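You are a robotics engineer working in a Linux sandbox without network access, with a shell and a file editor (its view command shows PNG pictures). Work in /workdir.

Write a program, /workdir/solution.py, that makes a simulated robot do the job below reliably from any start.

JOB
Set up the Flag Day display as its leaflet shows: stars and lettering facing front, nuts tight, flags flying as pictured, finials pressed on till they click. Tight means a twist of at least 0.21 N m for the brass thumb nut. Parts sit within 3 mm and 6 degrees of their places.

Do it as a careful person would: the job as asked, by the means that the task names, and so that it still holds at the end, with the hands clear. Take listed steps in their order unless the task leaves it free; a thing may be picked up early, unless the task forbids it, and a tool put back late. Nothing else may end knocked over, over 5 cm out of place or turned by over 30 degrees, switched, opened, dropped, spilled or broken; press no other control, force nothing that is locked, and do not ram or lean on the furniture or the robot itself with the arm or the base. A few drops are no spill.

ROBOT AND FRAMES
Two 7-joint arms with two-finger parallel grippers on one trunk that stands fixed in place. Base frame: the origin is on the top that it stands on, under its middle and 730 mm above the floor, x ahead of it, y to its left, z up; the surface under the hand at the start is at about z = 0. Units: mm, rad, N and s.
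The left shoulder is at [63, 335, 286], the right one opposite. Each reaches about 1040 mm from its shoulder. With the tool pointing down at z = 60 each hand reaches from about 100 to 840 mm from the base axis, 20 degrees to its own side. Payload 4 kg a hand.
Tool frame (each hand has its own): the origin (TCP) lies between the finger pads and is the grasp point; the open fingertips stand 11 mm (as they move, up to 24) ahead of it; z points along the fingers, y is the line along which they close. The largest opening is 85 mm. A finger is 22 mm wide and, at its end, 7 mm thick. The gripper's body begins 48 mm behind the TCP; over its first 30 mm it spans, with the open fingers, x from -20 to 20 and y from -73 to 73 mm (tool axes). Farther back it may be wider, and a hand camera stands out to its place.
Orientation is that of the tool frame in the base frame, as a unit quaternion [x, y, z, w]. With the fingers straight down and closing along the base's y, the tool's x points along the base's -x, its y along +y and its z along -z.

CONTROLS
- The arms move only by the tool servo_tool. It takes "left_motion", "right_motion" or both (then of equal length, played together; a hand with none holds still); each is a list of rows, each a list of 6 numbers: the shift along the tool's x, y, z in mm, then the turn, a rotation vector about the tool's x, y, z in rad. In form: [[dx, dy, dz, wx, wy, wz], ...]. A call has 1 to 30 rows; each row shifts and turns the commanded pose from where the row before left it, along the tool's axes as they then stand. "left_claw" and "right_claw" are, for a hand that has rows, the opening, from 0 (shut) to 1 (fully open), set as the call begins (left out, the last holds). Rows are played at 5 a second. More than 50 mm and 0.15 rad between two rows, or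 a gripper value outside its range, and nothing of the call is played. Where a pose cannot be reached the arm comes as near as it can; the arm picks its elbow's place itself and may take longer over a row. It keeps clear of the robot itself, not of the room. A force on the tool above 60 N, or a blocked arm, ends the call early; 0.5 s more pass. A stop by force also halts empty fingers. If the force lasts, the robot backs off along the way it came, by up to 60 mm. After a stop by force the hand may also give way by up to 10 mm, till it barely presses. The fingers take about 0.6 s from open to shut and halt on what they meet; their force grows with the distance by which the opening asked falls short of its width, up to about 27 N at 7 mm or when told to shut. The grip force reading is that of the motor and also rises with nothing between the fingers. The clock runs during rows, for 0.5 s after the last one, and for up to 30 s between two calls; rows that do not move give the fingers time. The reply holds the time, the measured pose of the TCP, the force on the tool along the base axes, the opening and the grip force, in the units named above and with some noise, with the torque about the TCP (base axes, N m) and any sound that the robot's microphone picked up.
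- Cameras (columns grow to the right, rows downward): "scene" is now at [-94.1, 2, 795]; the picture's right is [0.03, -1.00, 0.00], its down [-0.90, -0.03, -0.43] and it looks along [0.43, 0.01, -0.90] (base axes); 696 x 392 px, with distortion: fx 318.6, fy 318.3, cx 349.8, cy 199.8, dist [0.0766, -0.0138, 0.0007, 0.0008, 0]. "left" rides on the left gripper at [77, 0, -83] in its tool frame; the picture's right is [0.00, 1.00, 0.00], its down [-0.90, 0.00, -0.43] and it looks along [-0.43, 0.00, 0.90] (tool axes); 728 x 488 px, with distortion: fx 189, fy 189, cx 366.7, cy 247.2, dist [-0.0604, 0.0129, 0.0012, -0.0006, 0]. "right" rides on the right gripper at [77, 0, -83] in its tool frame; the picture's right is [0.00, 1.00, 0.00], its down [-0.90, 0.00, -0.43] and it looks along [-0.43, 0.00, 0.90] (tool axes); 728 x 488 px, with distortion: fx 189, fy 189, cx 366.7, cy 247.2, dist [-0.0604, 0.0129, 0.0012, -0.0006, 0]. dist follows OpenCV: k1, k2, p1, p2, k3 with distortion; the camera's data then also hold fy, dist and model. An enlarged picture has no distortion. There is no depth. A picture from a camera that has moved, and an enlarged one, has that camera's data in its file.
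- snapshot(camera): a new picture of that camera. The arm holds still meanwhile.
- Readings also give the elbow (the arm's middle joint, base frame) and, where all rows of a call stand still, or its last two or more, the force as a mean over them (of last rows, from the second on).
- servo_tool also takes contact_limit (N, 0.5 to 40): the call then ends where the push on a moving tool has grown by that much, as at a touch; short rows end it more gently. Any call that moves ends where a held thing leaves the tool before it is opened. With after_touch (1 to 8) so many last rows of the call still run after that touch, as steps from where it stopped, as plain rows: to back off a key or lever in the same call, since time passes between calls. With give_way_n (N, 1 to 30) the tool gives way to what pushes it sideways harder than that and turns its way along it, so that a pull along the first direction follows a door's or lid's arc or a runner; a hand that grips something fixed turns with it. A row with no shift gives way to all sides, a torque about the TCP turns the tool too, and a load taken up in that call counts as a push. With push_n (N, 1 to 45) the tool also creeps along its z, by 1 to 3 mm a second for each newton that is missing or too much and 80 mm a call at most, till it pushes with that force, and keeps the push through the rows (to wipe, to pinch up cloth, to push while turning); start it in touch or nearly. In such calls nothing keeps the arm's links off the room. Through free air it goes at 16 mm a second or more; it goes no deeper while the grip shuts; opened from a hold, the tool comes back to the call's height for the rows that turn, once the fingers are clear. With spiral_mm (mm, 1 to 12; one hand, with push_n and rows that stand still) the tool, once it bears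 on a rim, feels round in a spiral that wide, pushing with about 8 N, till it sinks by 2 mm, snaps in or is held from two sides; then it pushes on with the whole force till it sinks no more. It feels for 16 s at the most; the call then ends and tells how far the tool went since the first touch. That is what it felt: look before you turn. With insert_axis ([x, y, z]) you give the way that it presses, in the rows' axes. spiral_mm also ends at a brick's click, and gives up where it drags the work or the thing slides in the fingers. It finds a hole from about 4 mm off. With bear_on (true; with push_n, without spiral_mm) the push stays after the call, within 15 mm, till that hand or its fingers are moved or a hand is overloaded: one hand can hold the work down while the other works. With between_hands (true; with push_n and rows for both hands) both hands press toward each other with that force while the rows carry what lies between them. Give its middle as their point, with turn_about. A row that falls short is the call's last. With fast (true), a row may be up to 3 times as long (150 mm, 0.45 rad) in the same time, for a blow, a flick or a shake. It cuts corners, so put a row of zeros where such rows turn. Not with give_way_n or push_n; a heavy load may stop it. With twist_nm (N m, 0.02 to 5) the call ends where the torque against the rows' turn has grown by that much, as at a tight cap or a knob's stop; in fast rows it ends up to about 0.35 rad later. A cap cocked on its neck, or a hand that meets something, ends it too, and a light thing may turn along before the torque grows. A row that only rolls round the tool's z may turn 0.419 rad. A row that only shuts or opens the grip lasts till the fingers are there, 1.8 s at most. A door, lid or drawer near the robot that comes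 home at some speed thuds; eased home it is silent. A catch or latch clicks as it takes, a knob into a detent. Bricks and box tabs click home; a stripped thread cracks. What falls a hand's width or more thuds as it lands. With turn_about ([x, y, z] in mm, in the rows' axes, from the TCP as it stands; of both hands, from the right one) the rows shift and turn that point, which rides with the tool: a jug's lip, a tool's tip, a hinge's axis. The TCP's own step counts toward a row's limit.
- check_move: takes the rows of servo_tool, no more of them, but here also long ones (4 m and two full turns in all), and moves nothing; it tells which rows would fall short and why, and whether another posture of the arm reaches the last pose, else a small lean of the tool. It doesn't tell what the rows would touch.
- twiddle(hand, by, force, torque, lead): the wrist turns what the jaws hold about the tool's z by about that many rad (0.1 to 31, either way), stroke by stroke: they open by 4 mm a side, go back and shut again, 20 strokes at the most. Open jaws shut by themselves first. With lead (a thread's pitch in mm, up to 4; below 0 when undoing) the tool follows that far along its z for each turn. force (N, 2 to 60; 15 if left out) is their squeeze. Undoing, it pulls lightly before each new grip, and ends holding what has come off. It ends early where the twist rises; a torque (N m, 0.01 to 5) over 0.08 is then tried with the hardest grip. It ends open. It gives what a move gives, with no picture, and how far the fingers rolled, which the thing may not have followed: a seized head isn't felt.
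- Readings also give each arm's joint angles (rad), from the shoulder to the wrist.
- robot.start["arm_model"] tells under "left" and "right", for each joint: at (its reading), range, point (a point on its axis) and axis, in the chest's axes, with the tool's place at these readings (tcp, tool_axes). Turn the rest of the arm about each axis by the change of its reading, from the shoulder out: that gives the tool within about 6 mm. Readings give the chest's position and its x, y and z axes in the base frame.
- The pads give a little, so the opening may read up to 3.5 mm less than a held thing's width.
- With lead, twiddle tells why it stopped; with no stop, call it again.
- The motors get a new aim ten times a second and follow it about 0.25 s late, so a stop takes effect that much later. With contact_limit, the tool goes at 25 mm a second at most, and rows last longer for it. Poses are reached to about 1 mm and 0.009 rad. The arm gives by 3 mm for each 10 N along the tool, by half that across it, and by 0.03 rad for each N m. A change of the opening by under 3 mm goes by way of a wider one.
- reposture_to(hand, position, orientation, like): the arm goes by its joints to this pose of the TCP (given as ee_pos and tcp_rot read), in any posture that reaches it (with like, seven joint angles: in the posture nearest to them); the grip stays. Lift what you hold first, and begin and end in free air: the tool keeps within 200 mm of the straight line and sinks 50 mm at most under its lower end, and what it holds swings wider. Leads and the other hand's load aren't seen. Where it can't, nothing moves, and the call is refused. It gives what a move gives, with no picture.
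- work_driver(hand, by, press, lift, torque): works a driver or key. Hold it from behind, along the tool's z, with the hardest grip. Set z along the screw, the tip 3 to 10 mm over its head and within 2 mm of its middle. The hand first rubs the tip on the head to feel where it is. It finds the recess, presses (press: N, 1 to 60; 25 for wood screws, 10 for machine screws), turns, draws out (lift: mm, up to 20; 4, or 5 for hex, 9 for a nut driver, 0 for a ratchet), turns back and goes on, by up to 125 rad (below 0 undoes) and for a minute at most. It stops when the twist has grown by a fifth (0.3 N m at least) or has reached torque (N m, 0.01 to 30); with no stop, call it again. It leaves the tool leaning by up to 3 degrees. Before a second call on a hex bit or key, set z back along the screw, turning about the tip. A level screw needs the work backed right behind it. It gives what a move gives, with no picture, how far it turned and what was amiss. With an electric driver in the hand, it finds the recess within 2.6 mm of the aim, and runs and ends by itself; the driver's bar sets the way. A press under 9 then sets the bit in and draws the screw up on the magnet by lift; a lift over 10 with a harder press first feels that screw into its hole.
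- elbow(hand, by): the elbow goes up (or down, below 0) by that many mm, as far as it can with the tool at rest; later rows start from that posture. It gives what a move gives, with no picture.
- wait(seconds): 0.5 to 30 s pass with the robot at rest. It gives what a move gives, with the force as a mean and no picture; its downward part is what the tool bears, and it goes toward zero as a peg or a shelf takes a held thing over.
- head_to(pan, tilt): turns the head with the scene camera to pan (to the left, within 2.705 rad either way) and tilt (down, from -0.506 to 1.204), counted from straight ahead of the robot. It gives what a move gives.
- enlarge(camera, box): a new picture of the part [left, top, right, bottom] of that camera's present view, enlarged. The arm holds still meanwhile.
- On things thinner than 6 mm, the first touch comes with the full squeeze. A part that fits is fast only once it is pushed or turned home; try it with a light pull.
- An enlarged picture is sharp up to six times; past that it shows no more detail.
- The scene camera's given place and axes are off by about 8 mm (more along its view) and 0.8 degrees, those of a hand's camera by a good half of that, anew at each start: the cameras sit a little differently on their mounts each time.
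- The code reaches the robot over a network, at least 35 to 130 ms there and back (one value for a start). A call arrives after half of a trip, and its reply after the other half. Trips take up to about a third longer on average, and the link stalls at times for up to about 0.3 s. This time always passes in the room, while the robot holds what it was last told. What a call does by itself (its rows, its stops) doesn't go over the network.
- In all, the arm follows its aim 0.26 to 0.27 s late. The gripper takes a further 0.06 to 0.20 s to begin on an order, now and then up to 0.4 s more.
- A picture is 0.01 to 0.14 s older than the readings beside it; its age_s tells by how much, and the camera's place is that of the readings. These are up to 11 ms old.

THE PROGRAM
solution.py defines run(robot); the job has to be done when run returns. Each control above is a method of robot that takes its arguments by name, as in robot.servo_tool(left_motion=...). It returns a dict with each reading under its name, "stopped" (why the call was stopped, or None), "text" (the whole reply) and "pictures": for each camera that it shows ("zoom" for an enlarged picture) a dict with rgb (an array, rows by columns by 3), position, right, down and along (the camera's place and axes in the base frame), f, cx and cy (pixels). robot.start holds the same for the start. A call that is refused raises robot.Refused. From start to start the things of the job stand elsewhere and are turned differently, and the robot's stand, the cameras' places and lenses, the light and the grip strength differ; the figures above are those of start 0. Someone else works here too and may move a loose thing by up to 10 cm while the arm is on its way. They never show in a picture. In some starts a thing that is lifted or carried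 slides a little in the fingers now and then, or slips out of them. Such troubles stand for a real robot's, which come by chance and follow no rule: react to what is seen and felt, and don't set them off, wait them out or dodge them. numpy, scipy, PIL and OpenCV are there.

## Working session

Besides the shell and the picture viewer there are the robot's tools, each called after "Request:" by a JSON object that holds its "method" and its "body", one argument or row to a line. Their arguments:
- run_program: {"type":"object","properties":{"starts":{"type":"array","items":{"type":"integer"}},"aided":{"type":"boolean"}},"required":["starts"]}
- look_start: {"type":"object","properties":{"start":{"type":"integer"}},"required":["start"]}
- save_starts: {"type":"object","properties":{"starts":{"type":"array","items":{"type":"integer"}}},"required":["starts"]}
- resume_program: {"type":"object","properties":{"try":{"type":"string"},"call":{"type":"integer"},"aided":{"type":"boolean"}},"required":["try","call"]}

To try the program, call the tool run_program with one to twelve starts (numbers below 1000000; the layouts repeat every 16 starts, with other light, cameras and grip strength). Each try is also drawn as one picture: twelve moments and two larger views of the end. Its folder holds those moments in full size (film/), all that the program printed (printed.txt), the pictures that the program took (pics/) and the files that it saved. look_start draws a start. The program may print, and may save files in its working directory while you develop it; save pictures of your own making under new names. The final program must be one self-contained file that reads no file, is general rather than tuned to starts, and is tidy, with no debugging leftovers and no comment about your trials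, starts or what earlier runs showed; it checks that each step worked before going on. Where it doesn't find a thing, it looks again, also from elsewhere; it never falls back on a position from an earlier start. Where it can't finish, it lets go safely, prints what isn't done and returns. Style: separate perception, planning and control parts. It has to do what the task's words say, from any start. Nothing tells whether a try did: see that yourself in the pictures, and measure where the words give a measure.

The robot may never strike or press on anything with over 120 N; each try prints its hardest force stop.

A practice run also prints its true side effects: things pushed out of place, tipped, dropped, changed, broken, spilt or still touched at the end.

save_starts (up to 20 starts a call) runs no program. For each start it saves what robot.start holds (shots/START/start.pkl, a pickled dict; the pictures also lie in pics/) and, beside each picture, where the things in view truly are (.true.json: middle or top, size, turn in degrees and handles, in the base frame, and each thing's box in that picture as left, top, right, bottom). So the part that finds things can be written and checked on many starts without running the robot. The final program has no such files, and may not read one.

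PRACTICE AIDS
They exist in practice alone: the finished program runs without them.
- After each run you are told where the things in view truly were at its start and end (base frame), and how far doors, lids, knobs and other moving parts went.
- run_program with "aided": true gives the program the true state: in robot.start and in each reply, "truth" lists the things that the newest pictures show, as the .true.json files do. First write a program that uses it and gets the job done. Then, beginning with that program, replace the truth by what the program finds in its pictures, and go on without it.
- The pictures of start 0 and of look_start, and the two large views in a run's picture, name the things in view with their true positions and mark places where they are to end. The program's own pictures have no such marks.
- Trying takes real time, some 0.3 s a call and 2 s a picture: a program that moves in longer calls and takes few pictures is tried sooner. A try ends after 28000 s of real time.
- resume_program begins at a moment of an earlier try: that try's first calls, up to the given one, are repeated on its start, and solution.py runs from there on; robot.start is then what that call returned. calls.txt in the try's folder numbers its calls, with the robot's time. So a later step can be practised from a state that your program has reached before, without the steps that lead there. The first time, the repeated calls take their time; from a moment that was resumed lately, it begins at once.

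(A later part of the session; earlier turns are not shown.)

```bash
cd /workdir && sed -n 330,545p src/c_planning.py
```

```text
class Step:
    name: str
    shape: Shape
    base: "Step"            # the step of the part that this one goes on
    seat: np.ndarray        # where the part ends, in the frame of that part
    entry: float = 0.0      # how far it slides along its z to get there
    grips: list = None
    width: float = 0.0      # of the part between the fingers
    play: float = 12.0      # by how much more the fingers open around it
    thing: Thing = None     # the part, once it is in place
    retaken: bool = False   # whether the part has sat askew once and been taken out again

    def goal(self):
        return self.base.thing.pose @ self.seat if self.base else self.seat

    def towards(self, home):
        """The step that only stands the part in that pose."""
        return replace(self, base=None, seat=home, entry=np.linalg.norm(Thing(self.shape, home).way_out()) - 14)

    def twist(self):
        """By how much a flag is turned about its staff, out of the plane of the display."""
        local = inverse(self.base.thing.pose) @ self.thing.pose
        wanted = unit(np.cross(Y, local[:3, 2])) * np.sign(self.seat[0, 0])
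        return np.arctan2(np.cross(wanted, local[:3, 0]) @ local[:3, 2], wanted @ local[:3, 0])


def banner_set(colour, lean):
    """The inner banners are set a little towards the back, so that a finger fits between each and the next staff."""
    return 0.0 if colour == "red" else 2 * DEG * (-1 if lean < 0 else 1)


def leaflet_steps():
    """The foot's step, and the others in the leaflet's order; the steps of one list may be taken in any order."""
    ear_top = FOOT_TOP + PLINTH_HEIGHT + EAR_HEIGHT
    foot = Step("foot", FOOT, None, None)
    plinth = Step("plinth", PLINTH, foot, shift(0, STUD_Y, FOOT_TOP), STUD_TOP - FOOT_TOP, plinth_grips(), 58)
    arch = Step("arch", ARCH, foot, shift(0, STUD_Y, ear_top - EAR_HEIGHT), STUD_TOP - ear_top + EAR_HEIGHT, arch_grips(), 54)
    nuts = [Step(f"{side} nut", NUT, foot, shift(x, STUD_Y, ear_top), STUD_TOP - ear_top, nut_grips(), 28)
            for side, x in (("left", -STUD_X), ("right", STUD_X))]
    plaque = Step("plaque", PLAQUE, foot, shift(0, SLOT_Y, FOOT_TOP - SLOT_DEPTH), SLOT_DEPTH, plaque_grips(), 6)
    flags = [Step(f"{'' if lean == 0 else 'right ' if lean > 0 else 'left '}{colour} flag", FLAGS[colour], arch,
                  socket_mouth(lean, y) @ shift(z=-SOCKET_DEPTH) @ turn(banner_set(colour, lean) * Z), SOCKET_DEPTH,
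                  flag_grips(FLAGS[colour]), 8, 14) for colour, lean, y in SOCKETS]
    finials = [Step(f"finial of the {flag.name}", FINIAL, flag, finial_seat(flag.shape.colour), FINIAL_SOCKET, finial_grips(), 16)
               for flag in reversed(flags)]
    return foot, [[plinth], [arch], nuts, [plaque], flags[:1], flags[1:3], flags[3:], finials]


class Room:
    """What is known of the table: the foot, the loose and the mounted parts, and what else is in the way."""

    def __init__(self, columns, right_limit):
        self.foot, self.leaflets, self.loose, self.mounted = None, [], [], []
        self.columns = columns              # the boxes of the arms' feet
        self.stands = {}                    # the poses of the rack and of the plaque's holder
        self.right_limit = right_limit      # the arms keep to the left of this y, for the wall's sake

    def things(self):
        return ([self.foot] if self.foot else []) + self.leaflets + self.loose + self.mounted

    def boxes(self, without=None):
        far = (-2000, 2000)
        boxes = TRUNK + self.columns + self.stand_boxes() + [Box.spanning(far, far, (-500, -2)), Box.spanning(far, (-2000, self.right_limit), far)]
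        if self.foot is None:
            return boxes + [Box.spanning((120, 900), far, (0, 200)), Box.spanning((610, 900), far, (0, 270))]
        boxes.append(Box.spanning((60, 900), (self.foot.pose[1, 3] + 520, 2000), (0, 80)))
        return boxes + boxes_of(thing for thing in self.things() if thing is not without)

    def known(self, shape):
        """The loose things of that shape, the surest first."""
        return sorted((thing for thing in self.loose if thing.shape is shape), key=lambda thing: -thing.certainty)

    @staticmethod
    def missing(shape, things):
        """Whether the kit has more parts of that shape than these things hold."""
        return sum(thing.shape is shape for thing in things) < KIT[shape]

    def stand_boxes(self):
        return [box.moved(pose) for box, pose in self.stands.items()]

    def free_spots(self):
        """A few spots on the table with room around them, that both hands can get at."""
        spots = np.array(list(product(range(200, 500, 50), range(-250, 251, 50), [0])), float)
        room = np.min([box.gaps(spots + 90 * Z) for box in self.boxes()] + [box.gaps(spots) for box in boxes_of(self.things())], axis=0)
        return spots[np.argsort(np.abs(spots[:, 1]) / 20 - room)[:5]]

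    def homes(self, shape):
        """Poses in which a loose part of that shape can stand."""
        if shape in FLAGS.values():
            slots = [self.stands[RACK] @ rack_slot(number) for number, colour in enumerate(RACK_ORDER) if colour == shape.colour]
            return [slot for slot in slots if all(distance(slot, thing.pose) > 20 for thing in self.loose if upright(thing.pose))]
        if shape is PLAQUE:
            return [self.stands[HOLDER] @ shift(z=HOLDER_FLOOR) @ turn(angle * Z) for angle in (0, np.pi)]
        return [on_table(x, y, heading(self.foot.pose)) for x, y, _ in self.free_spots()]

    def move_foot(self, pose):
        """Takes a new measure of the foot; what is mounted on it goes along."""
        motion = pose @ inverse(self.foot.pose)
        for thing in [self.foot] + self.mounted:
            thing.pose = motion @ thing.pose


@dataclass(eq=False)
class Plan:
    arm: Arm
    step: Step
    thing: Thing
    grip: np.ndarray
    pick: Reach
    cost: float


def pick_reaches(arm, step, grips, thing, boxes):
    """Parts that stand in something are approached along their own z, the others along the fingers."""
    def way(tool):
        return HOVER * (unit(thing.way_out()) if np.linalg.norm(thing.way_out()) > 20 else -tool[:3, 2])

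    return best_reaches(arm, grips, likes_of(step.shape, thing.pose), way, hand_balls(step.width + step.play), boxes)


def seat_reaches(arm, step, grips, boxes, likes=None, leeway=0.0):
    """The part hovers over the mouth of its seat, where the hand's camera should see its lower end.
    leeway is how much nearer than usual the hand may come to things."""
    way = (step.entry + 20) * step.goal()[:3, 2]
    likes = likes_of(step.shape, step.goal()) if likes is None else likes
    reaches = best_reaches(arm, grips, likes, lambda tool: way, hand_balls(step.width) - (0, 0, 0, leeway), boxes)
    lower_end = step.goal()[:3, 3] + way + np.outer(np.linspace(0, 0.3, 4), step.shape.points[:, 2].max() * unit(way))
    for reach in reaches:
        if np.isfinite(reach.cost) and any(box.hides(carry(reach.hover, CAMERA_AT), lower_end).any() for box in boxes):
            reach.cost += 0.6
    return reaches


def plan_hover(arm, step, grip, boxes, tried=None):
    """How to hold the part over its seat; if that can be done, turned well away from the pose that was tried."""
    reach = seat_reaches(arm, step, [grip], boxes, leeway=2.0)[0]
    others = [] if tried is None else [like for like in likes_of(step.shape, step.goal()) if abs(like[:3, 0] @ tried[:3, 0]) < 0.7]
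    if others and (other := seat_reaches(arm, step, [grip], boxes, others, 2.0)[0]).cost < reach.cost + 0.7:
        return other
    if not np.isfinite(reach.cost):
        raise Setback(f"the {step.name} cannot be seated as it is held")
    return reach


class HoleSearch:
    """Where to try next for a hole that should lie at (0, 0), given where it was not."""

    def __init__(self):
        self.spots = np.array(list(product(np.arange(-5, 5.01, 0.2), repeat=2)))
        far = np.linalg.norm(self.spots, axis=1)
        self.belief, self.errors = (1 + (far / 1.2) ** 2) ** -2.5, []
        self.aim = np.zeros(2)

    def missed_at(self, spot):
        self.belief *= 1 - 0.9 * np.exp(-(np.linalg.norm(self.spots - spot, axis=1) / 0.8) ** 4)
        self.errors.append(spot - self.aim)
        side = int(np.sqrt(len(self.spots)))
        best = self.spots[cv2.GaussianBlur(self.belief.reshape(side, side), (0, 0), 2.5).argmax()]
        self.aim = best - np.clip(np.sum(self.errors, axis=0) / (len(self.errors) + 1), -1.5, 1.5)


def plan_stage(arms, tolls, steps, things, room):
    """Shares out the things among steps that take the same kind of part, and plans the first of these steps, if any can be.
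    tolls tells for each arm what it costs to bring it into play."""
    grips = steps[0].grips
    tools, plans = [grip.tool for grip in grips], {}
    for arm, other in zip(arms, reversed(arms)):
        parked = other.boxes(other.parked)
        seats = [seat_reaches(arm, step, tools, room.boxes() + parked) for step in steps]
        picks = [pick_reaches(arm, steps[0], tools, thing, room.boxes(without=thing) + parked) for thing in things]
        for (i, step), (j, thing) in product(enumerate(steps), enumerate(things)):
            costs = [grip.cost + pick.cost + seat.cost for grip, pick, seat in zip(grips, picks[j], seats[i])]
            best = int(np.argmin(costs))
            plan = Plan(arm, step, thing, tools[best], picks[j][best], costs[best] + tolls[arm.side])
            plans[i, j] = min(plan, plans.get((i, j), plan), key=lambda option: option.cost)
    table = np.array([[min(plans[i, j].cost, 100.0) for j in range(len(things))] for i in range(len(steps))])
    chosen = [plans[pair] for pair in zip(*linear_sum_assignment(table)) if np.isfinite(plans[pair].cost)]
    return min(chosen, key=lambda plan: tolls[plan.arm.side], default=None)


def plan_regrip(arms, tolls, step, room):
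    """Plans to take hold of a mounted finial, by its bulb."""
    grips = [grip_at(14, 0, 0, tilt, step.width) for tilt in range(-45, 46, 15)]
    plans = []
    for arm, other in zip(arms, reversed(arms)):
        boxes = room.boxes(without=step.thing) + other.boxes(other.parked)
        picks = pick_reaches(arm, step, [grip.tool for grip in grips], step.thing, boxes)
        plans += [Plan(arm, step, step.thing, grip.tool, pick, grip.cost + pick.cost + tolls[arm.side]) for grip, pick in zip(grips, picks)]
    best = min(plans, key=lambda plan: plan.cost)
    if not np.isfinite(best.cost):
        raise Setback(f"no way to take hold of the {step.name}")
    return best


def free_roll(arm, posture, bulk, boxes):
    """How far the hand can roll back (below zero) and forth about its z from that posture.
    The elbow swivels along with a roll, to the side that spares the last joint."""
    ends = []
    for sense in (-1, 1):
        rolls = sense * np.arange(0, max(2.7 + sense * posture[6], 0.1), 0.1)
        tools = arm.forward(posture[None])[0][0] @ np.array([turn(roll * Z) for roll in rolls])
        one, other = (arm.solve(tools, posture[2] + side * 0.5 * rolls)[0] for side in (-1, 1))
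        postures = np.where(np.abs(one[:, 6:]) < np.abs(other[:, 6:]), one, other)
        blocked = np.flatnonzero((hand_crowding(tools, bulk, boxes) > 0.35) | (arm_crowding(arm, postures, boxes) > 0.6))
        ends.append(rolls[max(blocked[0] - 1, 0)] if len(blocked) else rolls[-1])
    return ends


def carried_bulk(shape, in_hand, opening):
    held = shape.balls.copy()
    held[:, :3] = carry(in_hand, held[:, :3])
    return np.vstack([hand_balls(opening), held])
```

```bash
cd /workdir && sed -n 1,300p src/b_perception.py
```

```text
# ======================================================================================
# Perception
# ======================================================================================

def ramp(value, off, on):
    return np.clip((value - off) / (on - off), 0, 1)


# Colour classes, from the logarithms of red/green, blue/green and brightness relative to the table's wood.
COLOURS = {
    "gold": lambda r, b, light: ramp(b + np.minimum(r, 0) - np.clip(light, 0, 0.2), -0.33, -0.55) * ramp(np.abs(r - 0.15), 0.55, 0.35),
    "red": lambda r, b, light: ramp(r, 0.35, 0.65),
    "blue": lambda r, b, light: ramp(b, 0.4, 0.6) * ramp(r, 0.2, 0.05) * ramp(light, 0.1, -0.2),
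    "iron": lambda r, b, light: ramp(b, 0.05, 0.18) * ramp(b, 0.6, 0.45) * ramp(np.abs(r + 0.15), 0.35, 0.2)
    * ramp(light, -0.2, -0.45),
    "white": lambda r, b, light: ramp(b - r, 0.06, 0.2) * ramp(b, 0.5, 0.38) * ramp(light, -0.7, -0.45)
    * ramp(r, -0.45, -0.3),
}


class View:
    """A picture as a pinhole camera sees it, with that camera's pose."""

    def __init__(self, picture, pose):
        self.rgb, self.pose = np.ascontiguousarray(picture["rgb"]), pose
        self.f, self.centre = picture["f"], np.array([picture["cx"], picture["cy"]])
        if "dist" in picture:
            lens = np.array([[self.f, 0, picture["cx"]], [0, picture["fy"], picture["cy"]], [0, 0, 1]])
            flat = np.array([[self.f, 0, picture["cx"]], [0, self.f, picture["cy"]], [0, 0, 1]])
            self.rgb = cv2.undistort(self.rgb, lens, np.asarray(picture["dist"], float), None, flat)
        self.size = np.array(self.rgb.shape[1::-1])
        self.smooth = cv2.GaussianBlur(self.rgb.astype(np.float32), (0, 0), 0.8)
        self.wood = None        # the table's colour in this camera
        self.tool = None        # the tool's pose, for a hand camera
        self.screens = []       # boxes that hide what lies behind them
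        self._classes = {}

    @property
    def eye(self):
        return self.pose[:3, 3]

    def pinhole(self, local):
        return local[..., :2] / np.maximum(local[..., 2:], 1.0) * self.f + self.centre

    def project(self, points):
        return self.pinhole(carry(inverse(self.pose), points))

    def depth(self, points):
        return carry(inverse(self.pose), points)[..., 2]

    def ground(self, pixel, z):
        """The point at height z that the pixel shows."""
        ray = self.pose[:3, :3] @ np.append((np.asarray(pixel) - self.centre) / self.f, 1.0)
        return self.eye + ray * (z - self.eye[2]) / min(ray[2], -1e-3)

    def within(self, pixels, border=3):
        return ((pixels >= border) & (pixels < self.size - 1 - border)).all(axis=-1)

    def shows(self, points):
        shown = self.within(self.project(points)) & (self.depth(points) > 10)
        for box in self.screens:
            shown &= ~box.hides(self.eye, points)
        return shown

    def tints(self):
        logs = np.log((self.smooth + 3) / (self.wood + 3)).astype(np.float32)
        return logs[..., 0] - logs[..., 1], logs[..., 2] - logs[..., 1], logs[..., 1]

    def likeness(self, colour):
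        if colour not in self._classes:
            self._classes[colour] = COLOURS[colour](*self.tints()).astype(np.float32)
        return self._classes[colour]

    def evidence(self, colour):
        """+1 where a pixel has the colour, -1 where it has not, 0 where the view is blocked."""
        signed = 2 * self.likeness(colour) - 1
        for box in self.screens:
            if self.depth(box.corners()).min() > 5:
                paint(signed, [self.project(box.corners())], 0.0)
        return signed


def sample(image, pixels):
    pixels = np.asarray(pixels, np.float32)
    grid = pixels.reshape(-1, pixels.shape[-2], 2)
    values = cv2.remap(image, grid, None, cv2.INTER_LINEAR, borderMode=cv2.BORDER_CONSTANT)
    return values.reshape(pixels.shape[:-1] + image.shape[2:])


def paint(image, pixel_sets, value):
    for pixels in pixel_sets:
        hull = cv2.convexHull(np.clip(pixels * 8, -3e5, 3e5).round().astype(np.int32))
        cv2.fillConvexPoly(image, hull, value, shift=3)
    return image


def wood_colour(view):
    """The table's colour: the median of the wood-like pixels in front of the robot."""
    points = np.array(list(product(range(120, 560, 8), range(-350, 350, 8), [0])), float)
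    colours = sample(view.smooth, view.project(points[view.shows(points)])) + 1
    red, blue = np.log(colours[:, 0] / colours[:, 1]), np.log(colours[:, 2] / colours[:, 1])
    warmth = np.where((colours[:, 1] > 45) & (red < 0.6), red - blue, 0.0)
    typical = np.percentile(warmth, 75)
    return np.median(colours[np.abs(warmth - typical) < 0.08], axis=0)


# ---- Fitting a shape's edges to pictures ----

def walk(corners, pixels, spacing):
    """Points and directions along a closed polygon, about that many pixels apart."""
    lengths = np.minimum(np.linalg.norm(np.roll(pixels, -1, axis=0) - pixels, axis=1), 1500.0)
    ends = np.cumsum(lengths)
    marks = np.linspace(0, ends[-1], max(20, int(ends[-1] / spacing)), endpoint=False) + 0.01 * ends[-1]
    marks %= ends[-1] + 1e-9
    side = np.minimum(np.searchsorted(ends, marks), len(ends) - 1)
    steps = (np.roll(corners, -1, axis=0) - corners)[side]
    share = 1 - (ends[side] - marks) / (lengths[side] + 1e-9)
    return corners[side] + steps * np.clip(share, 0, 1)[:, None], unit(steps)


OUTLINE, HOLE, CREASE = range(3)
STRONG = 12     # a step in colour that counts as an edge whatever the colours are


def visible_edges(shape, local, view):
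    """Points on the shape's edges in its own frame, their outward directions in the picture, and their kinds.
    local is the shape's pose in the camera's frame."""
    def pixels_of(points):
        return view.pinhole(carry(local, points))

    def dots(loop, kind):
        points, along = walk(loop, pixels_of(loop), 5.0)
        tangent = unit(pixels_of(points + 0.05 * along) - pixels_of(points))
        winding = np.sign(cv2.contourArea(pixels_of(loop).astype(np.float32), oriented=True))
        normals = winding * np.c_[tangent[:, 1], -tangent[:, 0]]
        keep = (kind == HOLE) | ((sample(cover, pixels_of(points) + 2.5 * normals) < 60) == (kind == OUTLINE))
        return points[keep], normals[keep], np.full(keep.sum(), kind)

    def facing(rim):
        return unit(np.cross(rim[1] - rim[0], rim[2] - rim[1])) @ unit(inverse(local)[:3, 3] - rim[0])

    loops = [piece[cv2.convexHull(pixels_of(piece).astype(np.float32), returnPoints=False).ravel()] for piece in shape.pieces]
    cover = paint(np.zeros(view.size[::-1], np.uint8), [pixels_of(loop) for loop in loops], 255)
    found = [dots(loop, OUTLINE) for loop in loops] + [dots(rim, HOLE) for rim in shape.holes if facing(rim) > 0.6]
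    found += [dots(rim, CREASE) for rim in shape.creases if facing(rim) > 0.2]
    points, normals, kinds = (np.concatenate(column) for column in zip(*found))
    shown = view.shows(carry(view.pose @ local, points))
    return points[shown], normals[shown], kinds[shown]


def find_edges(view, colour, pixels, normals, kinds, reach, fringe):
    """For each pixel, how far along its normal the picture's edge lies, and whether there is one.
    Colours are judged fringe pixels to either side of the edge, since shiny things mirror their background near it."""
    offsets, kinds = np.arange(-reach - 3, reach + 3.01, 0.5), kinds[:, None]
    line = pixels[:, None] + offsets[None, :, None] * normals[:, None]
    across = np.c_[-normals[:, 1], normals[:, 0]][:, None]
    profile = sum(sample(view.smooth, line + k * across) for k in (-1.2, 0, 1.2)) / 3
    inside, outside = (sample(view.likeness(colour), line[:, 6:-6] + k * normals[:, None]) for k in (-fringe, fringe))
    change = profile[:, 4:] - profile[:, :-4]
    slope = np.where(kinds == HOLE, np.maximum(change.sum(axis=2), 0) / np.sqrt(3), np.linalg.norm(change, axis=2))
    middle = slope[:, 4:-4]
    peak = (middle >= slope[:, 3:-5]) & (middle >= slope[:, 5:-3]) & (middle > 4)
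    fitting = np.choose(kinds, [(0.1 + inside) * (1.15 - outside), 1 / (1 + profile[:, :-12].mean(axis=2) / 15), 0.5 + inside])
    score = peak * np.sqrt(middle) * fitting * np.exp(-0.5 * (offsets[6:-6] / (0.8 * reach)) ** 2)
    rows, best = np.arange(len(pixels)), score.argmax(axis=1)
    before, at, after = (slope[rows, best + 4 + k] for k in (-2, 0, 2))
    fine = np.clip(0.5 * (before - after) / np.minimum(before - 2 * at + after, -1e-6), -0.5, 0.5)
    sure = (kinds != OUTLINE) | (inside > 0.2) | (middle > STRONG)
    return offsets[6:-6][best] + fine, (sure & (score > 0))[rows, best]


def swung(pose, axes, turns):
    """The pose, turned in several ways about the x and y of the axes."""
    moves = np.tile(np.eye(4), (len(turns), 1, 1))
    moves[:, :3, :3] = Rotation.from_rotvec(np.c_[turns, np.zeros(len(turns))]).as_matrix()
    return axes @ moves @ inverse(axes) @ pose


def edge_scores(shape, view, guess, poses):
    """For each of these poses near the guess, how well the shape's edges lie on those of the picture, from 0 to 1."""
    points, normals, _ = visible_edges(shape, inverse(view.pose) @ guess, view)
    if len(points) < 8:
        return np.zeros(len(poses))
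    pixels = view.project(carry_each(poses, points))
    across = normals * max(1.0, 0.25 * view.f / np.median(view.depth(carry(guess, points))))
    along = across[:, ::-1] * (-1, 1)
    steps, slants = (np.linalg.norm(sample(view.smooth, pixels + way) - sample(view.smooth, pixels - way), axis=2) for way in (across, along))
    strength = np.maximum(steps - slants, 0) * view.within(pixels, 6)
    weights = 1 / (3 + (normals @ normals.T > 0.85).sum(axis=1))      # a long straight edge tells no more than a short one
    return strength / (strength + 8) @ weights / weights.sum()


def disc(radius, pitch):
    spots = np.array(list(product(np.arange(-radius, radius + 1e-6, pitch), repeat=2)))
    return spots[np.linalg.norm(spots, axis=1) <= radius]


@dataclass(eq=False)
class Fit:
    values: np.ndarray          # the fitted parameters
    spread: np.ndarray          # their standard errors
    count: int = 0              # the number of points on the visible outline that the pictures confirm
    total: int = 0              # the number of all its points
    weakest: float = 0.0        # the confirmed share of its least confirmed side
    pose: np.ndarray = None

    @property
    def support(self):
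        return self.count / max(self.total, 1)

    @property
    def score(self):
        return 2 * self.count - self.total

    def holds(self, support=0.6, weakest=0.0):
        return self.support >= support and self.weakest >= weakest and self.count >= 15


def weakest_side(normals, confirmed):
    """The least share of confirmed points among the four sides of an outline."""
    angles = np.arctan2(normals[:, 1], normals[:, 0])
    sides = np.round((angles - np.angle(np.exp(4j * angles).sum()) / 4) / (np.pi / 2)).astype(int) % 4
    return min((confirmed[sides == side].mean() for side in range(4) if np.sum(sides == side) >= 3), default=0.0)


@dataclass(eq=False)
class Edges:
    """A shape's visible edge points and where one picture shows them."""
    view: View
    points: np.ndarray
    normals: np.ndarray
    kinds: np.ndarray
    seen_at: np.ndarray
    found: np.ndarray
    tolerance: np.ndarray

    def misses(self, local):
        return ((self.view.pinhole(carry(local, self.points)) - self.seen_at) * self.normals).sum(axis=1)


def match_edges(shape, local, view, reach):
    points, normals, kinds = visible_edges(shape, local, view)
    if not len(points):
        return None
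    placed = carry(local, points)
    pixels, per_mm = view.pinhole(placed), view.f / np.median(placed[:, 2])
    span = int(np.clip(max(reach, 0.7) * per_mm, 3, 70))
    offset, found = find_edges(view, shape.colour, pixels, normals, kinds, span, max(3.0, 0.9 * per_mm))
    return Edges(view, points, normals, kinds, pixels + offset[:, None] * normals, found, np.full(len(points), span / 6))


def align(shape, views, local_pose, sigma, reach):
    """Finds the parameters for which the shape's edges meet those of the pictures.
    local_pose(values, view) is the shape's pose in the camera's frame; sigma is each parameter's prior spread, and
    reach is how many mm the edges may be off at first."""
    def gather(name):
        return np.concatenate([getattr(edges, name) for edges in matches])

    def misses(trial):
        return np.concatenate([edges.misses(local_pose(trial, edges.view)) for edges in matches])

    sigma = np.asarray(sigma, float)
    free, values = np.flatnonzero(sigma), np.zeros(len(sigma))
    for share in (1.0, 1.0, 0.5, 0.25, 0.0, 0.0, 0.0):
        matches = [edges for view in views if (edges := match_edges(shape, local_pose(values, view), view, share * reach))]
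        if not matches or gather("found").sum() < 8:
            return Fit(values, sigma)
        found, tolerance, on_outline = gather("found"), gather("tolerance"), gather("kinds") == OUTLINE
        errors = misses(values)
        slopes = [(misses(values + 1e-4 * sigma * np.eye(len(sigma))[k]) - errors) / 1e-4 for k in free]
        slopes, swell = np.transpose(slopes + [0.5 * on_outline]), 0.0      # blur makes a whole outline swell or shrink
        for loosen in (4, 2, 1, 1, 1):
            weights = found / (1 + (errors / (loosen * tolerance)) ** 2) / (2 * tolerance) ** 2
            normal = slopes.T @ (slopes * weights[:, None]) + np.eye(len(free) + 1)
            step = -np.linalg.solve(normal, slopes.T @ (weights * errors) + np.append(values[free] / sigma[free], swell))
            values[free] += step[:-1] * sigma[free]
            errors, swell = errors + slopes @ step, swell + step[-1]
    spread = sigma.copy()
    spread[free] *= np.sqrt(np.diag(np.linalg.inv(normal)))[:-1]
    confirmed = (found & (np.abs(errors) < 3 * tolerance))[on_outline]
    return Fit(values, spread, int(confirmed.sum()), len(confirmed), weakest_side(gather("normals")[on_outline], confirmed))


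def fit_pose(shape, views, guess, axes, sigma, reach):
    """Refines a pose by shifts along and turns about the given axes."""
    rest = inverse(axes) @ guess
    fit = align(shape, views, lambda values, view: inverse(view.pose) @ axes @ nudge(values) @ rest, sigma, reach)
    fit.pose = axes @ nudge(fit.values) @ rest
    return fit


def fit_on_table(shape, views, guess, reach):
    spin = 0.3 if shape.period or guess[2, 2] < 0.9 else 0.0
    return fit_pose(shape, views, guess, frame(guess[:3, 3]), (30, 30, 0, 0, 0, spin), reach)


def grip_axes(view, part, pads):
    """Axes at the middle of the pads: y along the closing line, z along the part's."""
```

```bash
cd /workdir && sed -n 300,595p src/b_perception.py
```

```text
    """Axes at the middle of the pads: y along the closing line, z along the part's."""
    return from_axes(pads, (np.cross(view.tool[:3, 1], part[:3, 2]), view.tool[:3, 1], part[:3, 2]))


def fit_held(shape, view, guess, pads, slide, pivot, reach=6):
    """A part between the fingers, which may have slid along its own z and pivoted about the pads by about that much."""
    sigma = (2, 0.7, slide, 0.01, pivot, 0.2 if shape is NUT else 0.005)
    return fit_pose(shape, [view], guess, grip_axes(view, guess, pads), sigma, reach)


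def colour_breaks(view, poses):
    """For a staff in each of these poses, the greatest step in colour along the middle of its lower end (if that shows)."""
    near_rim = STAFF_RADIUS * unit(carry(inverse(poses[0]), view.eye) * (1, 1, 0)) + 1.5 * Z
    ends = carry_each(poses, near_rim[None])
    rays = unit(ends - view.eye)
    line = ends + np.arange(1.0, 16, 0.5)[:, None] * unit(np.cross(rays, np.cross(poses[:, None, :3, 2], rays)))
    shown = view.shows(line.reshape(-1, 3)).reshape(len(poses), -1)
    steps = np.linalg.norm(np.diff(sample(view.smooth, view.project(line)), axis=1), axis=2)
    return np.where(shown[:, 5], (steps[:, :-4] * np.logical_and.accumulate(shown, axis=1)[:, 5:]).max(axis=1), np.inf)


def locate_held_staff(shape, view, guess, pads):
    """A staff between the fingers, by its lower end, which must not be mistaken for the rim of a hole behind it."""
    axes, length = frame(pads, view.tool[:3, :3]), np.linalg.norm(guess[:3, 3] - pads)
    asides, swings = np.arange(-2.4, 2.5, 0.4), np.arange(-35, 35, 0.35)
    poses = swung(guess, axes, np.array(list(product(asides, swings))) / length).reshape(len(asides), -1, 4, 4)
    tolls = 0.3 * ramp(colour_breaks(view, poses[len(asides) // 2]), 5, 20) + 0.1 * np.tanh(np.abs(swings) / 12)
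    scores = edge_scores(shape, view, guess, poses.reshape(-1, 4, 4)) - np.tile(tolls, len(asides))
    start = poses.reshape(-1, 4, 4)[scores.argmax()] if view.shows(guess[None, :3, 3])[0] else guess
    return fit_held(shape, view, start, pads, 0.1, 0.01, 0)


def locate_held_plaque(view, guess, pads):
    """The plaque between the fingers. It is seen edge-on, so only its two ends tell how it has slid and pivoted."""
    axes = grip_axes(view, guess, pads)
    centred = fit_pose(PLAQUE, [view], guess, axes, (0, 0.7, 0, 0.01, 0, 0.005), 2).pose
    moves = np.array(list(product(np.arange(-14, 14, 0.4), np.arange(-0.3, 0.3, 0.008))))
    poses = swung(centred, axes, np.outer(moves[:, 1], (0, 1)))
    poses[:, :3, 3] += np.outer(moves[:, 0], axes[:3, 2])
    tolls = 0.12 * np.tanh(np.linalg.norm(moves / (12, 0.15), axis=1))
    start = poses[(edge_scores(PLAQUE, view, centred, poses) - tolls).argmax()]
    return fit_pose(PLAQUE, [view], start, axes, (0.5, 0.3, 0.5, 0.005, 0.01, 0.003), 0)


def locate_held(shape, view, guess, pads, slide):
    """A part between the fingers, which may have moved far from the guess, or not at all."""
    def merit(fit):
        return fit.support + 0.2 * fit.weakest + 0.002 * fit.count - 0.2 * angle_between(guess, fit.pose)

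    if shape in FLAGS.values():
        return locate_held_staff(shape, view, guess, pads)
    if shape is PLAQUE:
        return locate_held_plaque(view, guess, pads)
    axes, extent = frame(pads, view.tool[:3, :3]), np.linalg.norm(carry(guess, shape.points) - pads, axis=1).max()
    firm, fit = fit_held(shape, view, guess, pads, 0.1, 0.02), fit_held(shape, view, guess, pads, slide, 0.06)
    if not (firm.holds(0.75) or fit.holds(0.75)):
        pivots = np.arange(0, 0.9, min(10 / extent, 0.25))
        moves = [nudge((x, 0, z, 0, pivot, 0)) for pivot in {*pivots, *-pivots} for x, z in product((0, -8, 8), (0, 8))]
        fit = max((fit_held(shape, view, axes @ move @ inverse(axes) @ guess, pads, slide, 0.06) for move in moves), key=merit)
    near = abs((inverse(guess) @ fit.pose)[2, 3]) < 1.8 and guess[:3, 2] @ fit.pose[:3, 2] > np.cos(0.06)
    return firm if firm.support > fit.support - (0.1 if near else 0.03) else fit


def fit_mount(views, mount, foot):
    """The camera's true place on the hand and the foot's pose, from pictures of the foot taken from several sides."""
    def local_pose(values, view):
        return inverse(view.tool @ mount @ nudge(values[6:])) @ foot @ nudge(values)

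    fit = align(FOOT, views, local_pose, (30, 30, 0, 0, 0, 0.2, 10, 10, 10, 0.03, 0.03, 0.03), 14)
    fit.pose = foot @ nudge(fit.values)
    return fit, mount @ nudge(fit.values[6:])


# ---- Finding things whose place is not known ----

def match_outline(view, signed, shape, pose):
    """Slides the shape's outline over the evidence near that pose.
    Returns the best pose, how many pixels it explains, and how well it is filled and set off from its surroundings."""
    centre = shape.points.mean(axis=0)
    for _ in range(2):
        outlines = [view.project(carry(pose, piece)) for piece in shape.pieces]
        low, high = np.vstack(outlines).min(axis=0), np.vstack(outlines).max(axis=0)
        zoom, rim, slack = 72 / (high - low).max(), 6, 34
        size = np.ceil((high - low) * zoom).astype(int) + 2 * rim + 1
        body = paint(np.zeros(size[::-1], np.float32), [(points - low) * zoom + rim for points in outlines], 1.0)
        halo = cv2.dilate(body, np.ones((2 * rim + 1,) * 2)) - cv2.dilate(body, np.ones((5, 5)))
        warp = np.c_[zoom * np.eye(2), rim + slack - zoom * low]
        patch = cv2.warpAffine(signed, warp, tuple(int(n) for n in size + 2 * slack))
        filled, around = (cv2.matchTemplate(patch, kernel / max(kernel.sum(), 1), cv2.TM_CCORR) for kernel in (body, halo))
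        row, column = np.unravel_index((filled - 0.5 * around).argmax(), filled.shape)
        middle = carry(pose, centre)
        moved = view.ground(view.project(middle) + (np.array([column, row]) - slack) / zoom, middle[2])
        pose = shift(*(moved - middle)) @ pose
    return pose, filled[row, column] * body.sum() / zoom ** 2, filled[row, column], -around[row, column]


def find_on_table(view, shapes, allowed=lambda point: True):
    """All things of these shapes, which share a colour, that the view shows lying on the table: (shape, fit) pairs."""
    signed, found = view.evidence(shapes[0].colour), []
    if shapes[0].colour == "white":
        signed = cv2.morphologyEx(signed, cv2.MORPH_CLOSE, np.ones((5, 5)))
    for _ in range(2):
        count, labels, stats, centres = cv2.connectedComponentsWithStats((signed > 0.2).astype(np.uint8))
        known = len(found)
        for blob in sorted(range(1, count), key=lambda k: -stats[k, cv2.CC_STAT_AREA])[:25]:
            trials = []
            for shape in shapes:
                trials += [(shape, *match_outline(view, signed, shape, pose))
                           for pose in guesses_for(view, shape, centres[blob], stats[blob, cv2.CC_STAT_AREA], allowed)]
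            trials = [trial for trial in trials if trial[3] > 0.25 and trial[4] > 0.25]
            for shape, pose, *_ in sorted(trials, key=lambda trial: -trial[2] * (1 + trial[4]))[:2]:
                fit = fit_on_table(shape, [view], pose, 8 if shape.period else 3)
                if fit.holds(0.5):
                    found.append((shape, fit))
                    paint(signed, [view.project(carry(fit.pose, 1.1 * piece)) for piece in shape.pieces], -0.3)
                    break
        if len(found) == known:
            break
    return found


def guesses_for(view, shape, pixel, area, allowed):
    """Poses of the shape that would give a blob of about that area at that pixel."""
    points = shape.points
    for rest in shape.rests:
        middle = carry(rest, points.mean(axis=0))
        spot = view.ground(pixel, middle[2])
        if area < 12 or not allowed(spot):
            continue
        period = shape.period if rest[2, 2] > 0.9 else 2 * np.pi
        for yaw in np.arange(0, period + 1e-3 * (period == 0), 12 * DEG):
            pose = on_table(spot[0], spot[1], yaw) @ shift(-middle[0], -middle[1]) @ rest
            if view.depth(carry(pose, points)).min() > 20:
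                full = cv2.contourArea(cv2.convexHull(view.project(carry(pose, points)).astype(np.float32)))
                if 0.3 < area / max(full, 1) < 3:
                    yield pose


def vote(views, colour, inside, outside, xs, ys):
    """For each shift (x, y) of two point sets, how well the first has the colour and the second has not."""
    grid = np.stack(np.meshgrid(xs, ys, [0.0], indexing="ij"), axis=-1)[:, :, 0]
    score = np.zeros(grid.shape[:2])
    for view in views:
        signed = view.evidence(colour)
        for points, sign in ((inside, 1), (outside, -1)):
            for point in points:
                score += sign * sample(signed, view.project(grid + point)) / len(points)
    return score / (2 * len(views))


def find_leaflets(view):
    """The poses of the leaflets that lean at the back of the table."""
    lean, found = turn(-LEAFLET_LEAN * X), []
    along, up = np.linspace(-0.95, 0.95, 10) * LEAFLET_HALF, np.linspace(10, 90, 5)
    inside, outside = ([(x, 0, gap) for x in along] + [(side * (LEAFLET_HALF - gap), 0, z) for side in (-1, 1) for z in up]
                       for gap in (6, -9))
    xs, ys, yaws = np.arange(300, 760, 5.0), np.arange(-600, 1100, 8.0), np.arange(-114, -65, 3) * DEG
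    scores = np.array([vote([view], "white", carry(turn(yaw * Z) @ lean, inside), carry(turn(yaw * Z) @ lean, outside), xs, ys)
                       for yaw in yaws])
    while scores.max() > 0.45:
        k, i, j = np.unravel_index(scores.argmax(), scores.shape)
        found.append(on_table(xs[i], ys[j], yaws[k]))
        scores[:, :, np.abs(ys - ys[j]) < 2 * LEAFLET_HALF] = 0
    return found


def find_table_edge(views, ys):
    """The y, among those given, at which the wood gives way to the wall on its right; None if that does not show."""
    xs, counts = np.arange(0, 640, 6.0), 0
    sides = [np.array(list(product(xs, ys + aside, [0.0]))) for aside in (-14, -5, 5, 14)]
    for view in views:
        shown = np.all([view.shows(points) for points in sides], axis=0).reshape(len(xs), -1)
        far, wall, wood, near = (sample(view.tints()[1], view.project(points.reshape(len(xs), -1, 3))) for points in sides)
        step = np.minimum(far, wall + 0.04) - np.maximum(near, wood - 0.04)
        counts += (shown & (step > 0.07) & (np.abs(near) < 0.15)).sum(axis=0)
    return ys[counts.argmax()] if counts.max() > 50 else None


def staff_votes(views, colour, xs, ys):
    """For each spot (x, y), how much it looks as if a staff of that colour stood there in the rack."""
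    heights = np.linspace(RACK_TOP + 5, RACK_FLOOR + STAFF_LENGTH[colour] - 5, 14)
    bare = heights[heights < RACK_FLOOR + STAFF_LENGTH[colour] - BANNER_DROP - BANNER_HEIGHT]
    votes = 0
    for view in views:
        beside = 11 * unit(np.cross(Z, (xs.mean(), ys.mean(), 0) - view.eye))
        flanks = [z * Z + side * beside for z in bare for side in (-1, 1)]
        votes = votes + vote([view], colour, [z * Z for z in heights], flanks, xs, ys) / len(views)
    return votes.astype(np.float32)


def find_rack(views, xs, ys):
    """The pose of the rack, found by the staffs that stand in it."""
    maps = {colour: staff_votes(views, colour, xs, ys) for colour in STAFF_LENGTH}
    cells = np.stack(np.meshgrid(np.arange(len(ys)), np.arange(len(xs))), axis=-1)
    best, rack = -1.0, None
    for yaw in np.arange(-150, -30, 0.5) * DEG:
        offsets = [carry(turn(yaw * Z), (0, -k * RACK_PITCH, 0))[1::-1] / (xs[1] - xs[0]) for k in range(len(RACK_ORDER))]
        total = sum(np.maximum(sample(maps[colour], cells + offset), 0) for colour, offset in zip(RACK_ORDER, offsets))
        i, j = np.unravel_index(total.argmax(), total.shape)
        if total[i, j] > best:
            best, rack = total[i, j], on_table(xs[i], ys[j], yaw)
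    return rack


def filled_slots(views, rack):
    """The numbers of the rack's slots in which a flag stands."""
    spots, near = carry(rack, np.outer(np.arange(len(RACK_ORDER)), -RACK_PITCH * Y)), np.arange(-3.0, 3.1)
    return [k for k, (x, y, _) in enumerate(spots) if staff_votes(views, RACK_ORDER[k], x + near, y + near).max() > 0.3]


def fit_staff(shape, view, guess, pivot, lean):
    """A staff that stands in a hole, by its top. It may have swayed about that height, and leans by lean besides."""
    length, sways = STAFF_LENGTH[shape.colour], disc(10, 0.3)
    poses = swung(guess, guess @ shift(z=pivot), sways / (length - pivot))
    start = poses[(edge_scores(shape, view, guess, poses) - 0.0015 * (sways ** 2).sum(axis=1)).argmax()]
    return fit_pose(shape, [view], start, start @ shift(z=length), (0.6, 0.6, 0, lean, lean, 0), 0)


def fit_mounted_staff(shape, view, guess):
    """A staff that should be home in its socket, where it can lean a little."""
    axes = guess @ shift(z=SOCKET_DEPTH / 2)
    fit = fit_pose(shape, [view], guess, axes, (0.4, 0.4, 3, 0.02, 0.02, 0), 6)
    return fit if abs(fit.values[2]) > 3 else fit_pose(shape, [view], guess, axes, (0.4, 0.4, 0, 0.02, 0.02, 0), 6)


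def fit_crowned_staff(shape, view, guess):
    """A mounted staff by the finial on it, which tells better how it leans. Returns the fits of both."""
    seat = finial_seat(shape.colour)
    finial = fit_pose(FINIAL, [view], guess @ seat, guess @ shift(z=SOCKET_DEPTH / 2), (0.3, 0.3, 0, 0.02, 0.02, 0), 7)
    axes = finial.pose @ shift(z=FINIAL_HEIGHT / 2)
    return fit_pose(shape, [view], finial.pose @ inverse(seat), axes, (0.1, 0.1, 0, 0.005, 0.005, 0), 2), finial


# ---- Which way round things are ----

def brightness_at(views, points):
    """The median brightness at the points, in the views that show them; None if none does."""
    values = [sample(view.smooth, view.project(points))[view.shows(points)].mean(axis=1) for view in views]
    values = np.concatenate(values)
    return np.median(values) if len(values) else None


def face_by_holes(shape, views, pose):
    """The pose or its half turn, whichever puts the shape's holes on dark spots; None if that is not clear."""
    spots = np.array([rim.mean(axis=0) for rim in shape.holes])
    spots = spots[np.abs(spots[:, 1]) > 5]
    options = [pose, pose @ turn(np.pi * Z)]
    light = [brightness_at(views, carry(option, spots)) for option in options]
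    if None in light or min(light) > 0.65 * max(light):
        return None
    return options[int(np.argmin(light))]


def face_by_lettering(views, pose):
    """The plaque's pose or its half turn, whichever has the lettering on the front; None if no face is in sight."""
    face = np.array(list(product(np.linspace(-45, 45, 60), [-3.0], np.linspace(24, 38, 12))))
    options = [pose, pose @ turn(np.pi * Z)]
    sights = [(-option[:3, 1] @ unit(view.eye - option[:3, 3]), k, view) for k, option in enumerate(options)
              for view in views if view.shows(carry(option, face)).mean() > 0.6]
    facing, k, view = max(sights, key=lambda sight: sight[0], default=(0, 0, None))
    if facing < 0.2:
        return None
    points = carry(options[k], face)
    light = sample(view.tints()[2], view.project(points))[view.shows(points)]
    inked = np.percentile(light, 85) - np.percentile(light, 10) > 0.15
    return options[k if inked else 1 - k]


def banner_stripes(shape):
    """Points on the middle lines of a banner's stripes beside and below its canton, and +1 for red, -1 for white."""
    top = STAFF_LENGTH[shape.colour] - BANNER_DROP
    share, stripe = (grid.ravel() for grid in np.meshgrid(np.linspace(0.04, 0.97, 24), np.arange(13)))
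    keep = (share > 0.45) | (stripe > 6)
    share, stripe = share[keep], stripe[keep]
    wave = 1.1 * np.sin(3 * np.pi * share + 0.35)
    points = np.c_[STAFF_RADIUS + share * BANNER_LENGTH, wave, top - (stripe + 0.5) * BANNER_HEIGHT / 13]
    return points, 1.0 - 2 * (stripe % 2)


def find_banner(shape, view, staff):
    """Turns the staff's pose about its axis till the banner's stripes meet those in the picture.
    Returns that pose and how well they agree, from 0 to 1."""
    points, sign = banner_stripes(shape)
    redness, slides = view.tints()[0], np.arange(-2.0, 2.1, 0.5)[:, None, None] * Z

    def agreement(pose):
        shown = view.shows(carry(pose, points))
        seen = sample(redness, view.project(carry(pose, points + slides))) * shown
        seen = (seen - seen.sum(axis=1, keepdims=True) / max(shown.sum(), 1)) * shown
        return (unit(seen) @ unit(sign - sign.mean())).max()

    poses = [staff @ turn(angle * Z) for angle in np.arange(-np.pi, np.pi, 0.5 * DEG)]
    return max(((pose, agreement(pose)) for pose in poses), key=lambda option: option[1])
```

```bash
cd /workdir/runs && cat ../dev/ed.py | head -30; for s in 103 108; do echo == $s; grep -n "^\* \(enter\|home\|plan\|in hand\|base\|inspect\|SETB\|setb\)" 035_start$s/log.txt | head -32 | cut -c1-200; done
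```

```text
import os; os.chdir('/workdir')
def sub(path, old, new):
    s=open(path).read(); assert old in s, (path, old[:70]); open(path,'w').write(s.replace(old,new))
def cut(path, start, end, new):
    s=open(path).read(); i=s.index(start); j=s.index(end,i) if end else len(s); open(path,'w').write(s[:i]+new+s[j:])
A,B,C,D,J=[f'src/{n}.py' for n in ('a_models','b_perception','c_planning','d_control','e_job')]
TAIL='dev/tail.py'
== 103
64:* plan plinth right 0.43 <-4.97 0.00 22.88 | 180.00 15.00 180.00>
76:* in hand <-0.25 -0.21 0.01 | 0.10 -0.04 -0.14> fit[sup 0.98/0.85 n 244 v [-0.26 -0.23  0.01] mr [ 1.8 -0.8 -2.5] sd [0.03 0.08 0.09]] @o002
78:* base [0.09, 0.12, 0.0] fit[sup 1.00/1.00 n 67 v [0.11 0.12 0.  ] mr [0.  0.  1.5] sd [0.13 0.31 0.  ]] @o003
82:* enter [0.0, 0.0] <-0.60 -0.18 28.60 | 0.04 0.10 -0.10>
85:* home <0.56 -0.62 22.29 | 0.12 0.20 -0.16>
88:* home <-0.18 0.40 0.09 | 0.20 0.12 -0.08>
92:* inspect plinth <355.21 -370.99 17.80 | 0.00 0.00 -99.72> fit[sup 1.00/1.00 n 215 v [-0.43  0.59 -0.3 ] mr [4.1 3.1 0. ] sd [0.04 0.07 0.34]] @o004
94:* plan arch right 0.17 <4.16 -0.00 41.56 | 180.00 12.00 -0.00>
105:* setback while seating: the right arm did not get across: stopped (right hand): the held thing left the tool; the commanded pose is now the measured one
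106:* SETBACK the right arm did not get across: stopped (right hand): the held thing left the tool; the commanded pose is now the measured one
119:* plan arch right 0.17 <4.16 -0.00 41.56 | 180.00 12.00 -0.00>
132:* in hand <0.28 0.07 -0.05 | -0.13 -0.23 -0.33> fit[sup 0.96/0.90 n 168 v [-0.16 -0.13 -0.04] mr [ 2.3  4.1 -5.8] sd [0.06 0.09 0.08]] @o007
134:* base [-0.14, -0.32, 0.0] fit[sup 0.96/0.89 n 143 v [-0.12 -0.32  0.  ] mr [0.  0.  1.4] sd [0.05 0.08 0.  ]] @o008
138:* enter [0.0, 0.0] <0.77 0.14 15.66 | 0.01 -0.01 -0.01>
141:* home <0.39 0.07 10.86 | 0.01 -0.01 -0.01>
144:* home <0.35 0.26 10.76 | 0.02 0.00 0.07>
147:* home <0.25 0.25 10.56 | 0.02 0.00 0.07>
150:* home <0.31 0.22 5.77 | 0.09 0.08 -0.01>
152:* home <0.18 0.30 5.67 | 0.09 0.09 0.06>
156:* inspect arch <355.21 -370.99 29.80 | 0.00 0.00 -99.72> fit[sup 0.92/0.83 n 188 v [-0.59  0.24  5.67] mr [ 9.  46.3  0. ] sd [0.07 0.07 0.15]] @o009
158:* SETBACK the arch sits askew
162:* plan standing arch right 0.15 <-4.16 0.00 41.56 | 180.00 12.00 180.00>
174:* in hand <0.06 -0.10 -0.05 | -0.28 0.07 -0.00> fit[sup 0.99/0.97 n 173 v [ 0.1   0.04 -0.05] mr [-4.9  1.2 -0. ] sd [0.06 0.09 0.08]] @o011
178:* SETBACK the part for the arch had to be moved first
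180:* plan arch right 0.13 <-4.16 0.00 41.56 | 180.00 12.00 180.00>
192:* in hand <-0.05 0.04 0.02 | 0.08 0.11 0.01> fit[sup 0.97/0.93 n 170 v [0.01 0.   0.02] mr [1.4 1.8 0.2] sd [0.06 0.09 0.08]] @o013
194:* base [0.06, -0.02, 0.0] fit[sup 0.96/0.83 n 134 v [ 0.06 -0.02  0.  ] mr [0.  0.  0.1] sd [0.05 0.09 0.  ]] @o014
198:* enter [0.0, 0.0] <-0.46 0.79 14.62 | 0.04 0.12 0.01>
201:* home <-0.34 -0.13 0.32 | 0.04 0.12 0.01>
205:* inspect arch <355.21 -370.99 29.80 | 0.00 0.00 -99.72> fit[sup 0.99/0.99 n 192 v [-0.48  0.54  0.29] mr [1.8 2.2 0. ] sd [0.06 0.07 0.18]] @o015
207:* plan left nut right 0.12 <-0.00 0.00 26.75 | 180.00 0.00 180.00>
221:* in hand <-0.20 0.04 -0.00 | 0.12 0.20 8.72> fit[sup 0.97/0.93 n 121 v [-0.16  0.09 -0.  ] mr [  1.8   3.6 152.2] sd [0.09 0.05 0.1 ]] @o017
== 108
106:* plan plinth right 0.52 <-24.97 0.00 22.88 | 180.00 15.00 180.00>
119:* in hand <-0.26 -0.14 0.02 | -0.00 -0.05 0.08> fit[sup 0.99/0.98 n 182 v [-0.28 -0.17 -0.  ] mr [-0.  -0.9  1.4] sd [0.04 0.09 0.1 ]] @o002
121:* base [-0.14, -0.28, 0.0] fit[sup 0.99/0.75 n 129 v [-0.15 -0.28  0.  ] mr [ 0.  0. -1.] sd [0.07 0.14 0.  ]] @o003
125:* enter [0.0, 0.0] <-0.72 0.70 28.03 | 0.02 -0.09 0.15>
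128:* home <-0.42 -0.55 22.73 | 0.02 -0.09 0.15>
131:* home <-0.45 -0.85 22.73 | 0.02 -0.09 0.15>
134:* home <-0.45 -0.85 22.63 | 0.02 -0.09 0.15>
137:* home <-0.42 -0.02 -0.80 | -0.15 -0.25 0.13>
139:* home <-0.39 -0.06 -0.77 | -0.23 -0.33 0.12>
140:* setback while seating: the plinth does not come home
144:* in hand <-0.07 0.35 -0.20 | 0.08 0.60 -0.05> fit[sup 0.99/0.98 n 184 v [0.07 0.35 0.03] mr [ 1.4 10.4 -0.9] sd [0.04 0.09 0.1 ]] @o004
146:* base [0.02, 0.21, 0.0] fit[sup 0.99/0.67 n 129 v [0.02 0.21 0.  ] mr [ 0.   0.  -0.5] sd [0.07 0.14 0.  ]] @o005
150:* enter [0.0, 0.0] <-1.31 0.42 34.41 | 0.01 0.11 0.06>
152:* enter [0.65, -0.21] <-0.74 0.41 28.28 | -0.01 -0.07 0.14>
155:* home <-0.78 -0.02 21.51 | -0.09 -0.14 0.13>
158:* home <-0.83 -0.18 21.48 | -0.01 -0.07 0.14>
161:* home <-0.84 -0.28 21.48 | -0.01 -0.07 0.14>
164:* home <-1.10 -1.10 20.58 | 0.00 -0.06 0.06>
167:* home <-1.24 -0.79 19.51 | -0.09 -0.14 0.13>
168:* setback while seating: the plinth does not come home
181:* in hand <0.27 0.12 2.69 | 0.02 0.24 0.03> fit[sup 0.99/0.98 n 182 v [0.32 0.1  2.78] mr [0.3 4.2 0.6] sd [0.13 0.09 0.47]] @o007
183:* base [-0.23, 0.11, 0.0] fit[sup 1.00/1.00 n 130 v [-0.24  0.11  0.  ] mr [ 0.   0.  -0.9] sd [0.06 0.13 0.  ]] @o008
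187:* enter [0.0, 0.0] <-0.52 0.38 27.93 | -0.09 0.26 0.35>
190:* home <-0.41 -0.33 22.44 | 0.00 0.02 0.20>
193:* home <-0.41 -0.43 22.44 | 0.00 0.02 0.20>
196:* home <-0.33 -0.73 1.04 | 0.00 0.02 0.20>
200:* inspect plinth <377.45 -31.68 17.80 | 0.00 0.00 -85.85> fit[sup 1.00/1.00 n 216 v [-0.67 -0.07  0.23] mr [-4.8  0.1  0. ] sd [0.09 0.07 0.38]] @o009
202:* plan arch right 0.09 <-0.00 0.00 42.00 | 180.00 0.00 180.00>
215:* in hand <-0.13 0.08 0.11 | 0.33 -0.09 -0.01> fit[sup 0.97/0.92 n 151 v [-0.17 -0.09  0.11] mr [ 5.8 -1.5 -0.2] sd [0.07 0.1  0.09]] @o011
217:* base [0.09, 0.08, 0.0] fit[sup 0.99/0.96 n 104 v [0.08 0.08 0.  ] mr [ 0.   0.  -0.9] sd [0.08 0.1  0.  ]] @o012
221:* enter [0.0, 0.0] <-0.30 -0.41 15.21 | -0.23 0.02 0.10>
224:* home <-0.07 0.15 0.51 | -0.15 -0.07 0.02>
```

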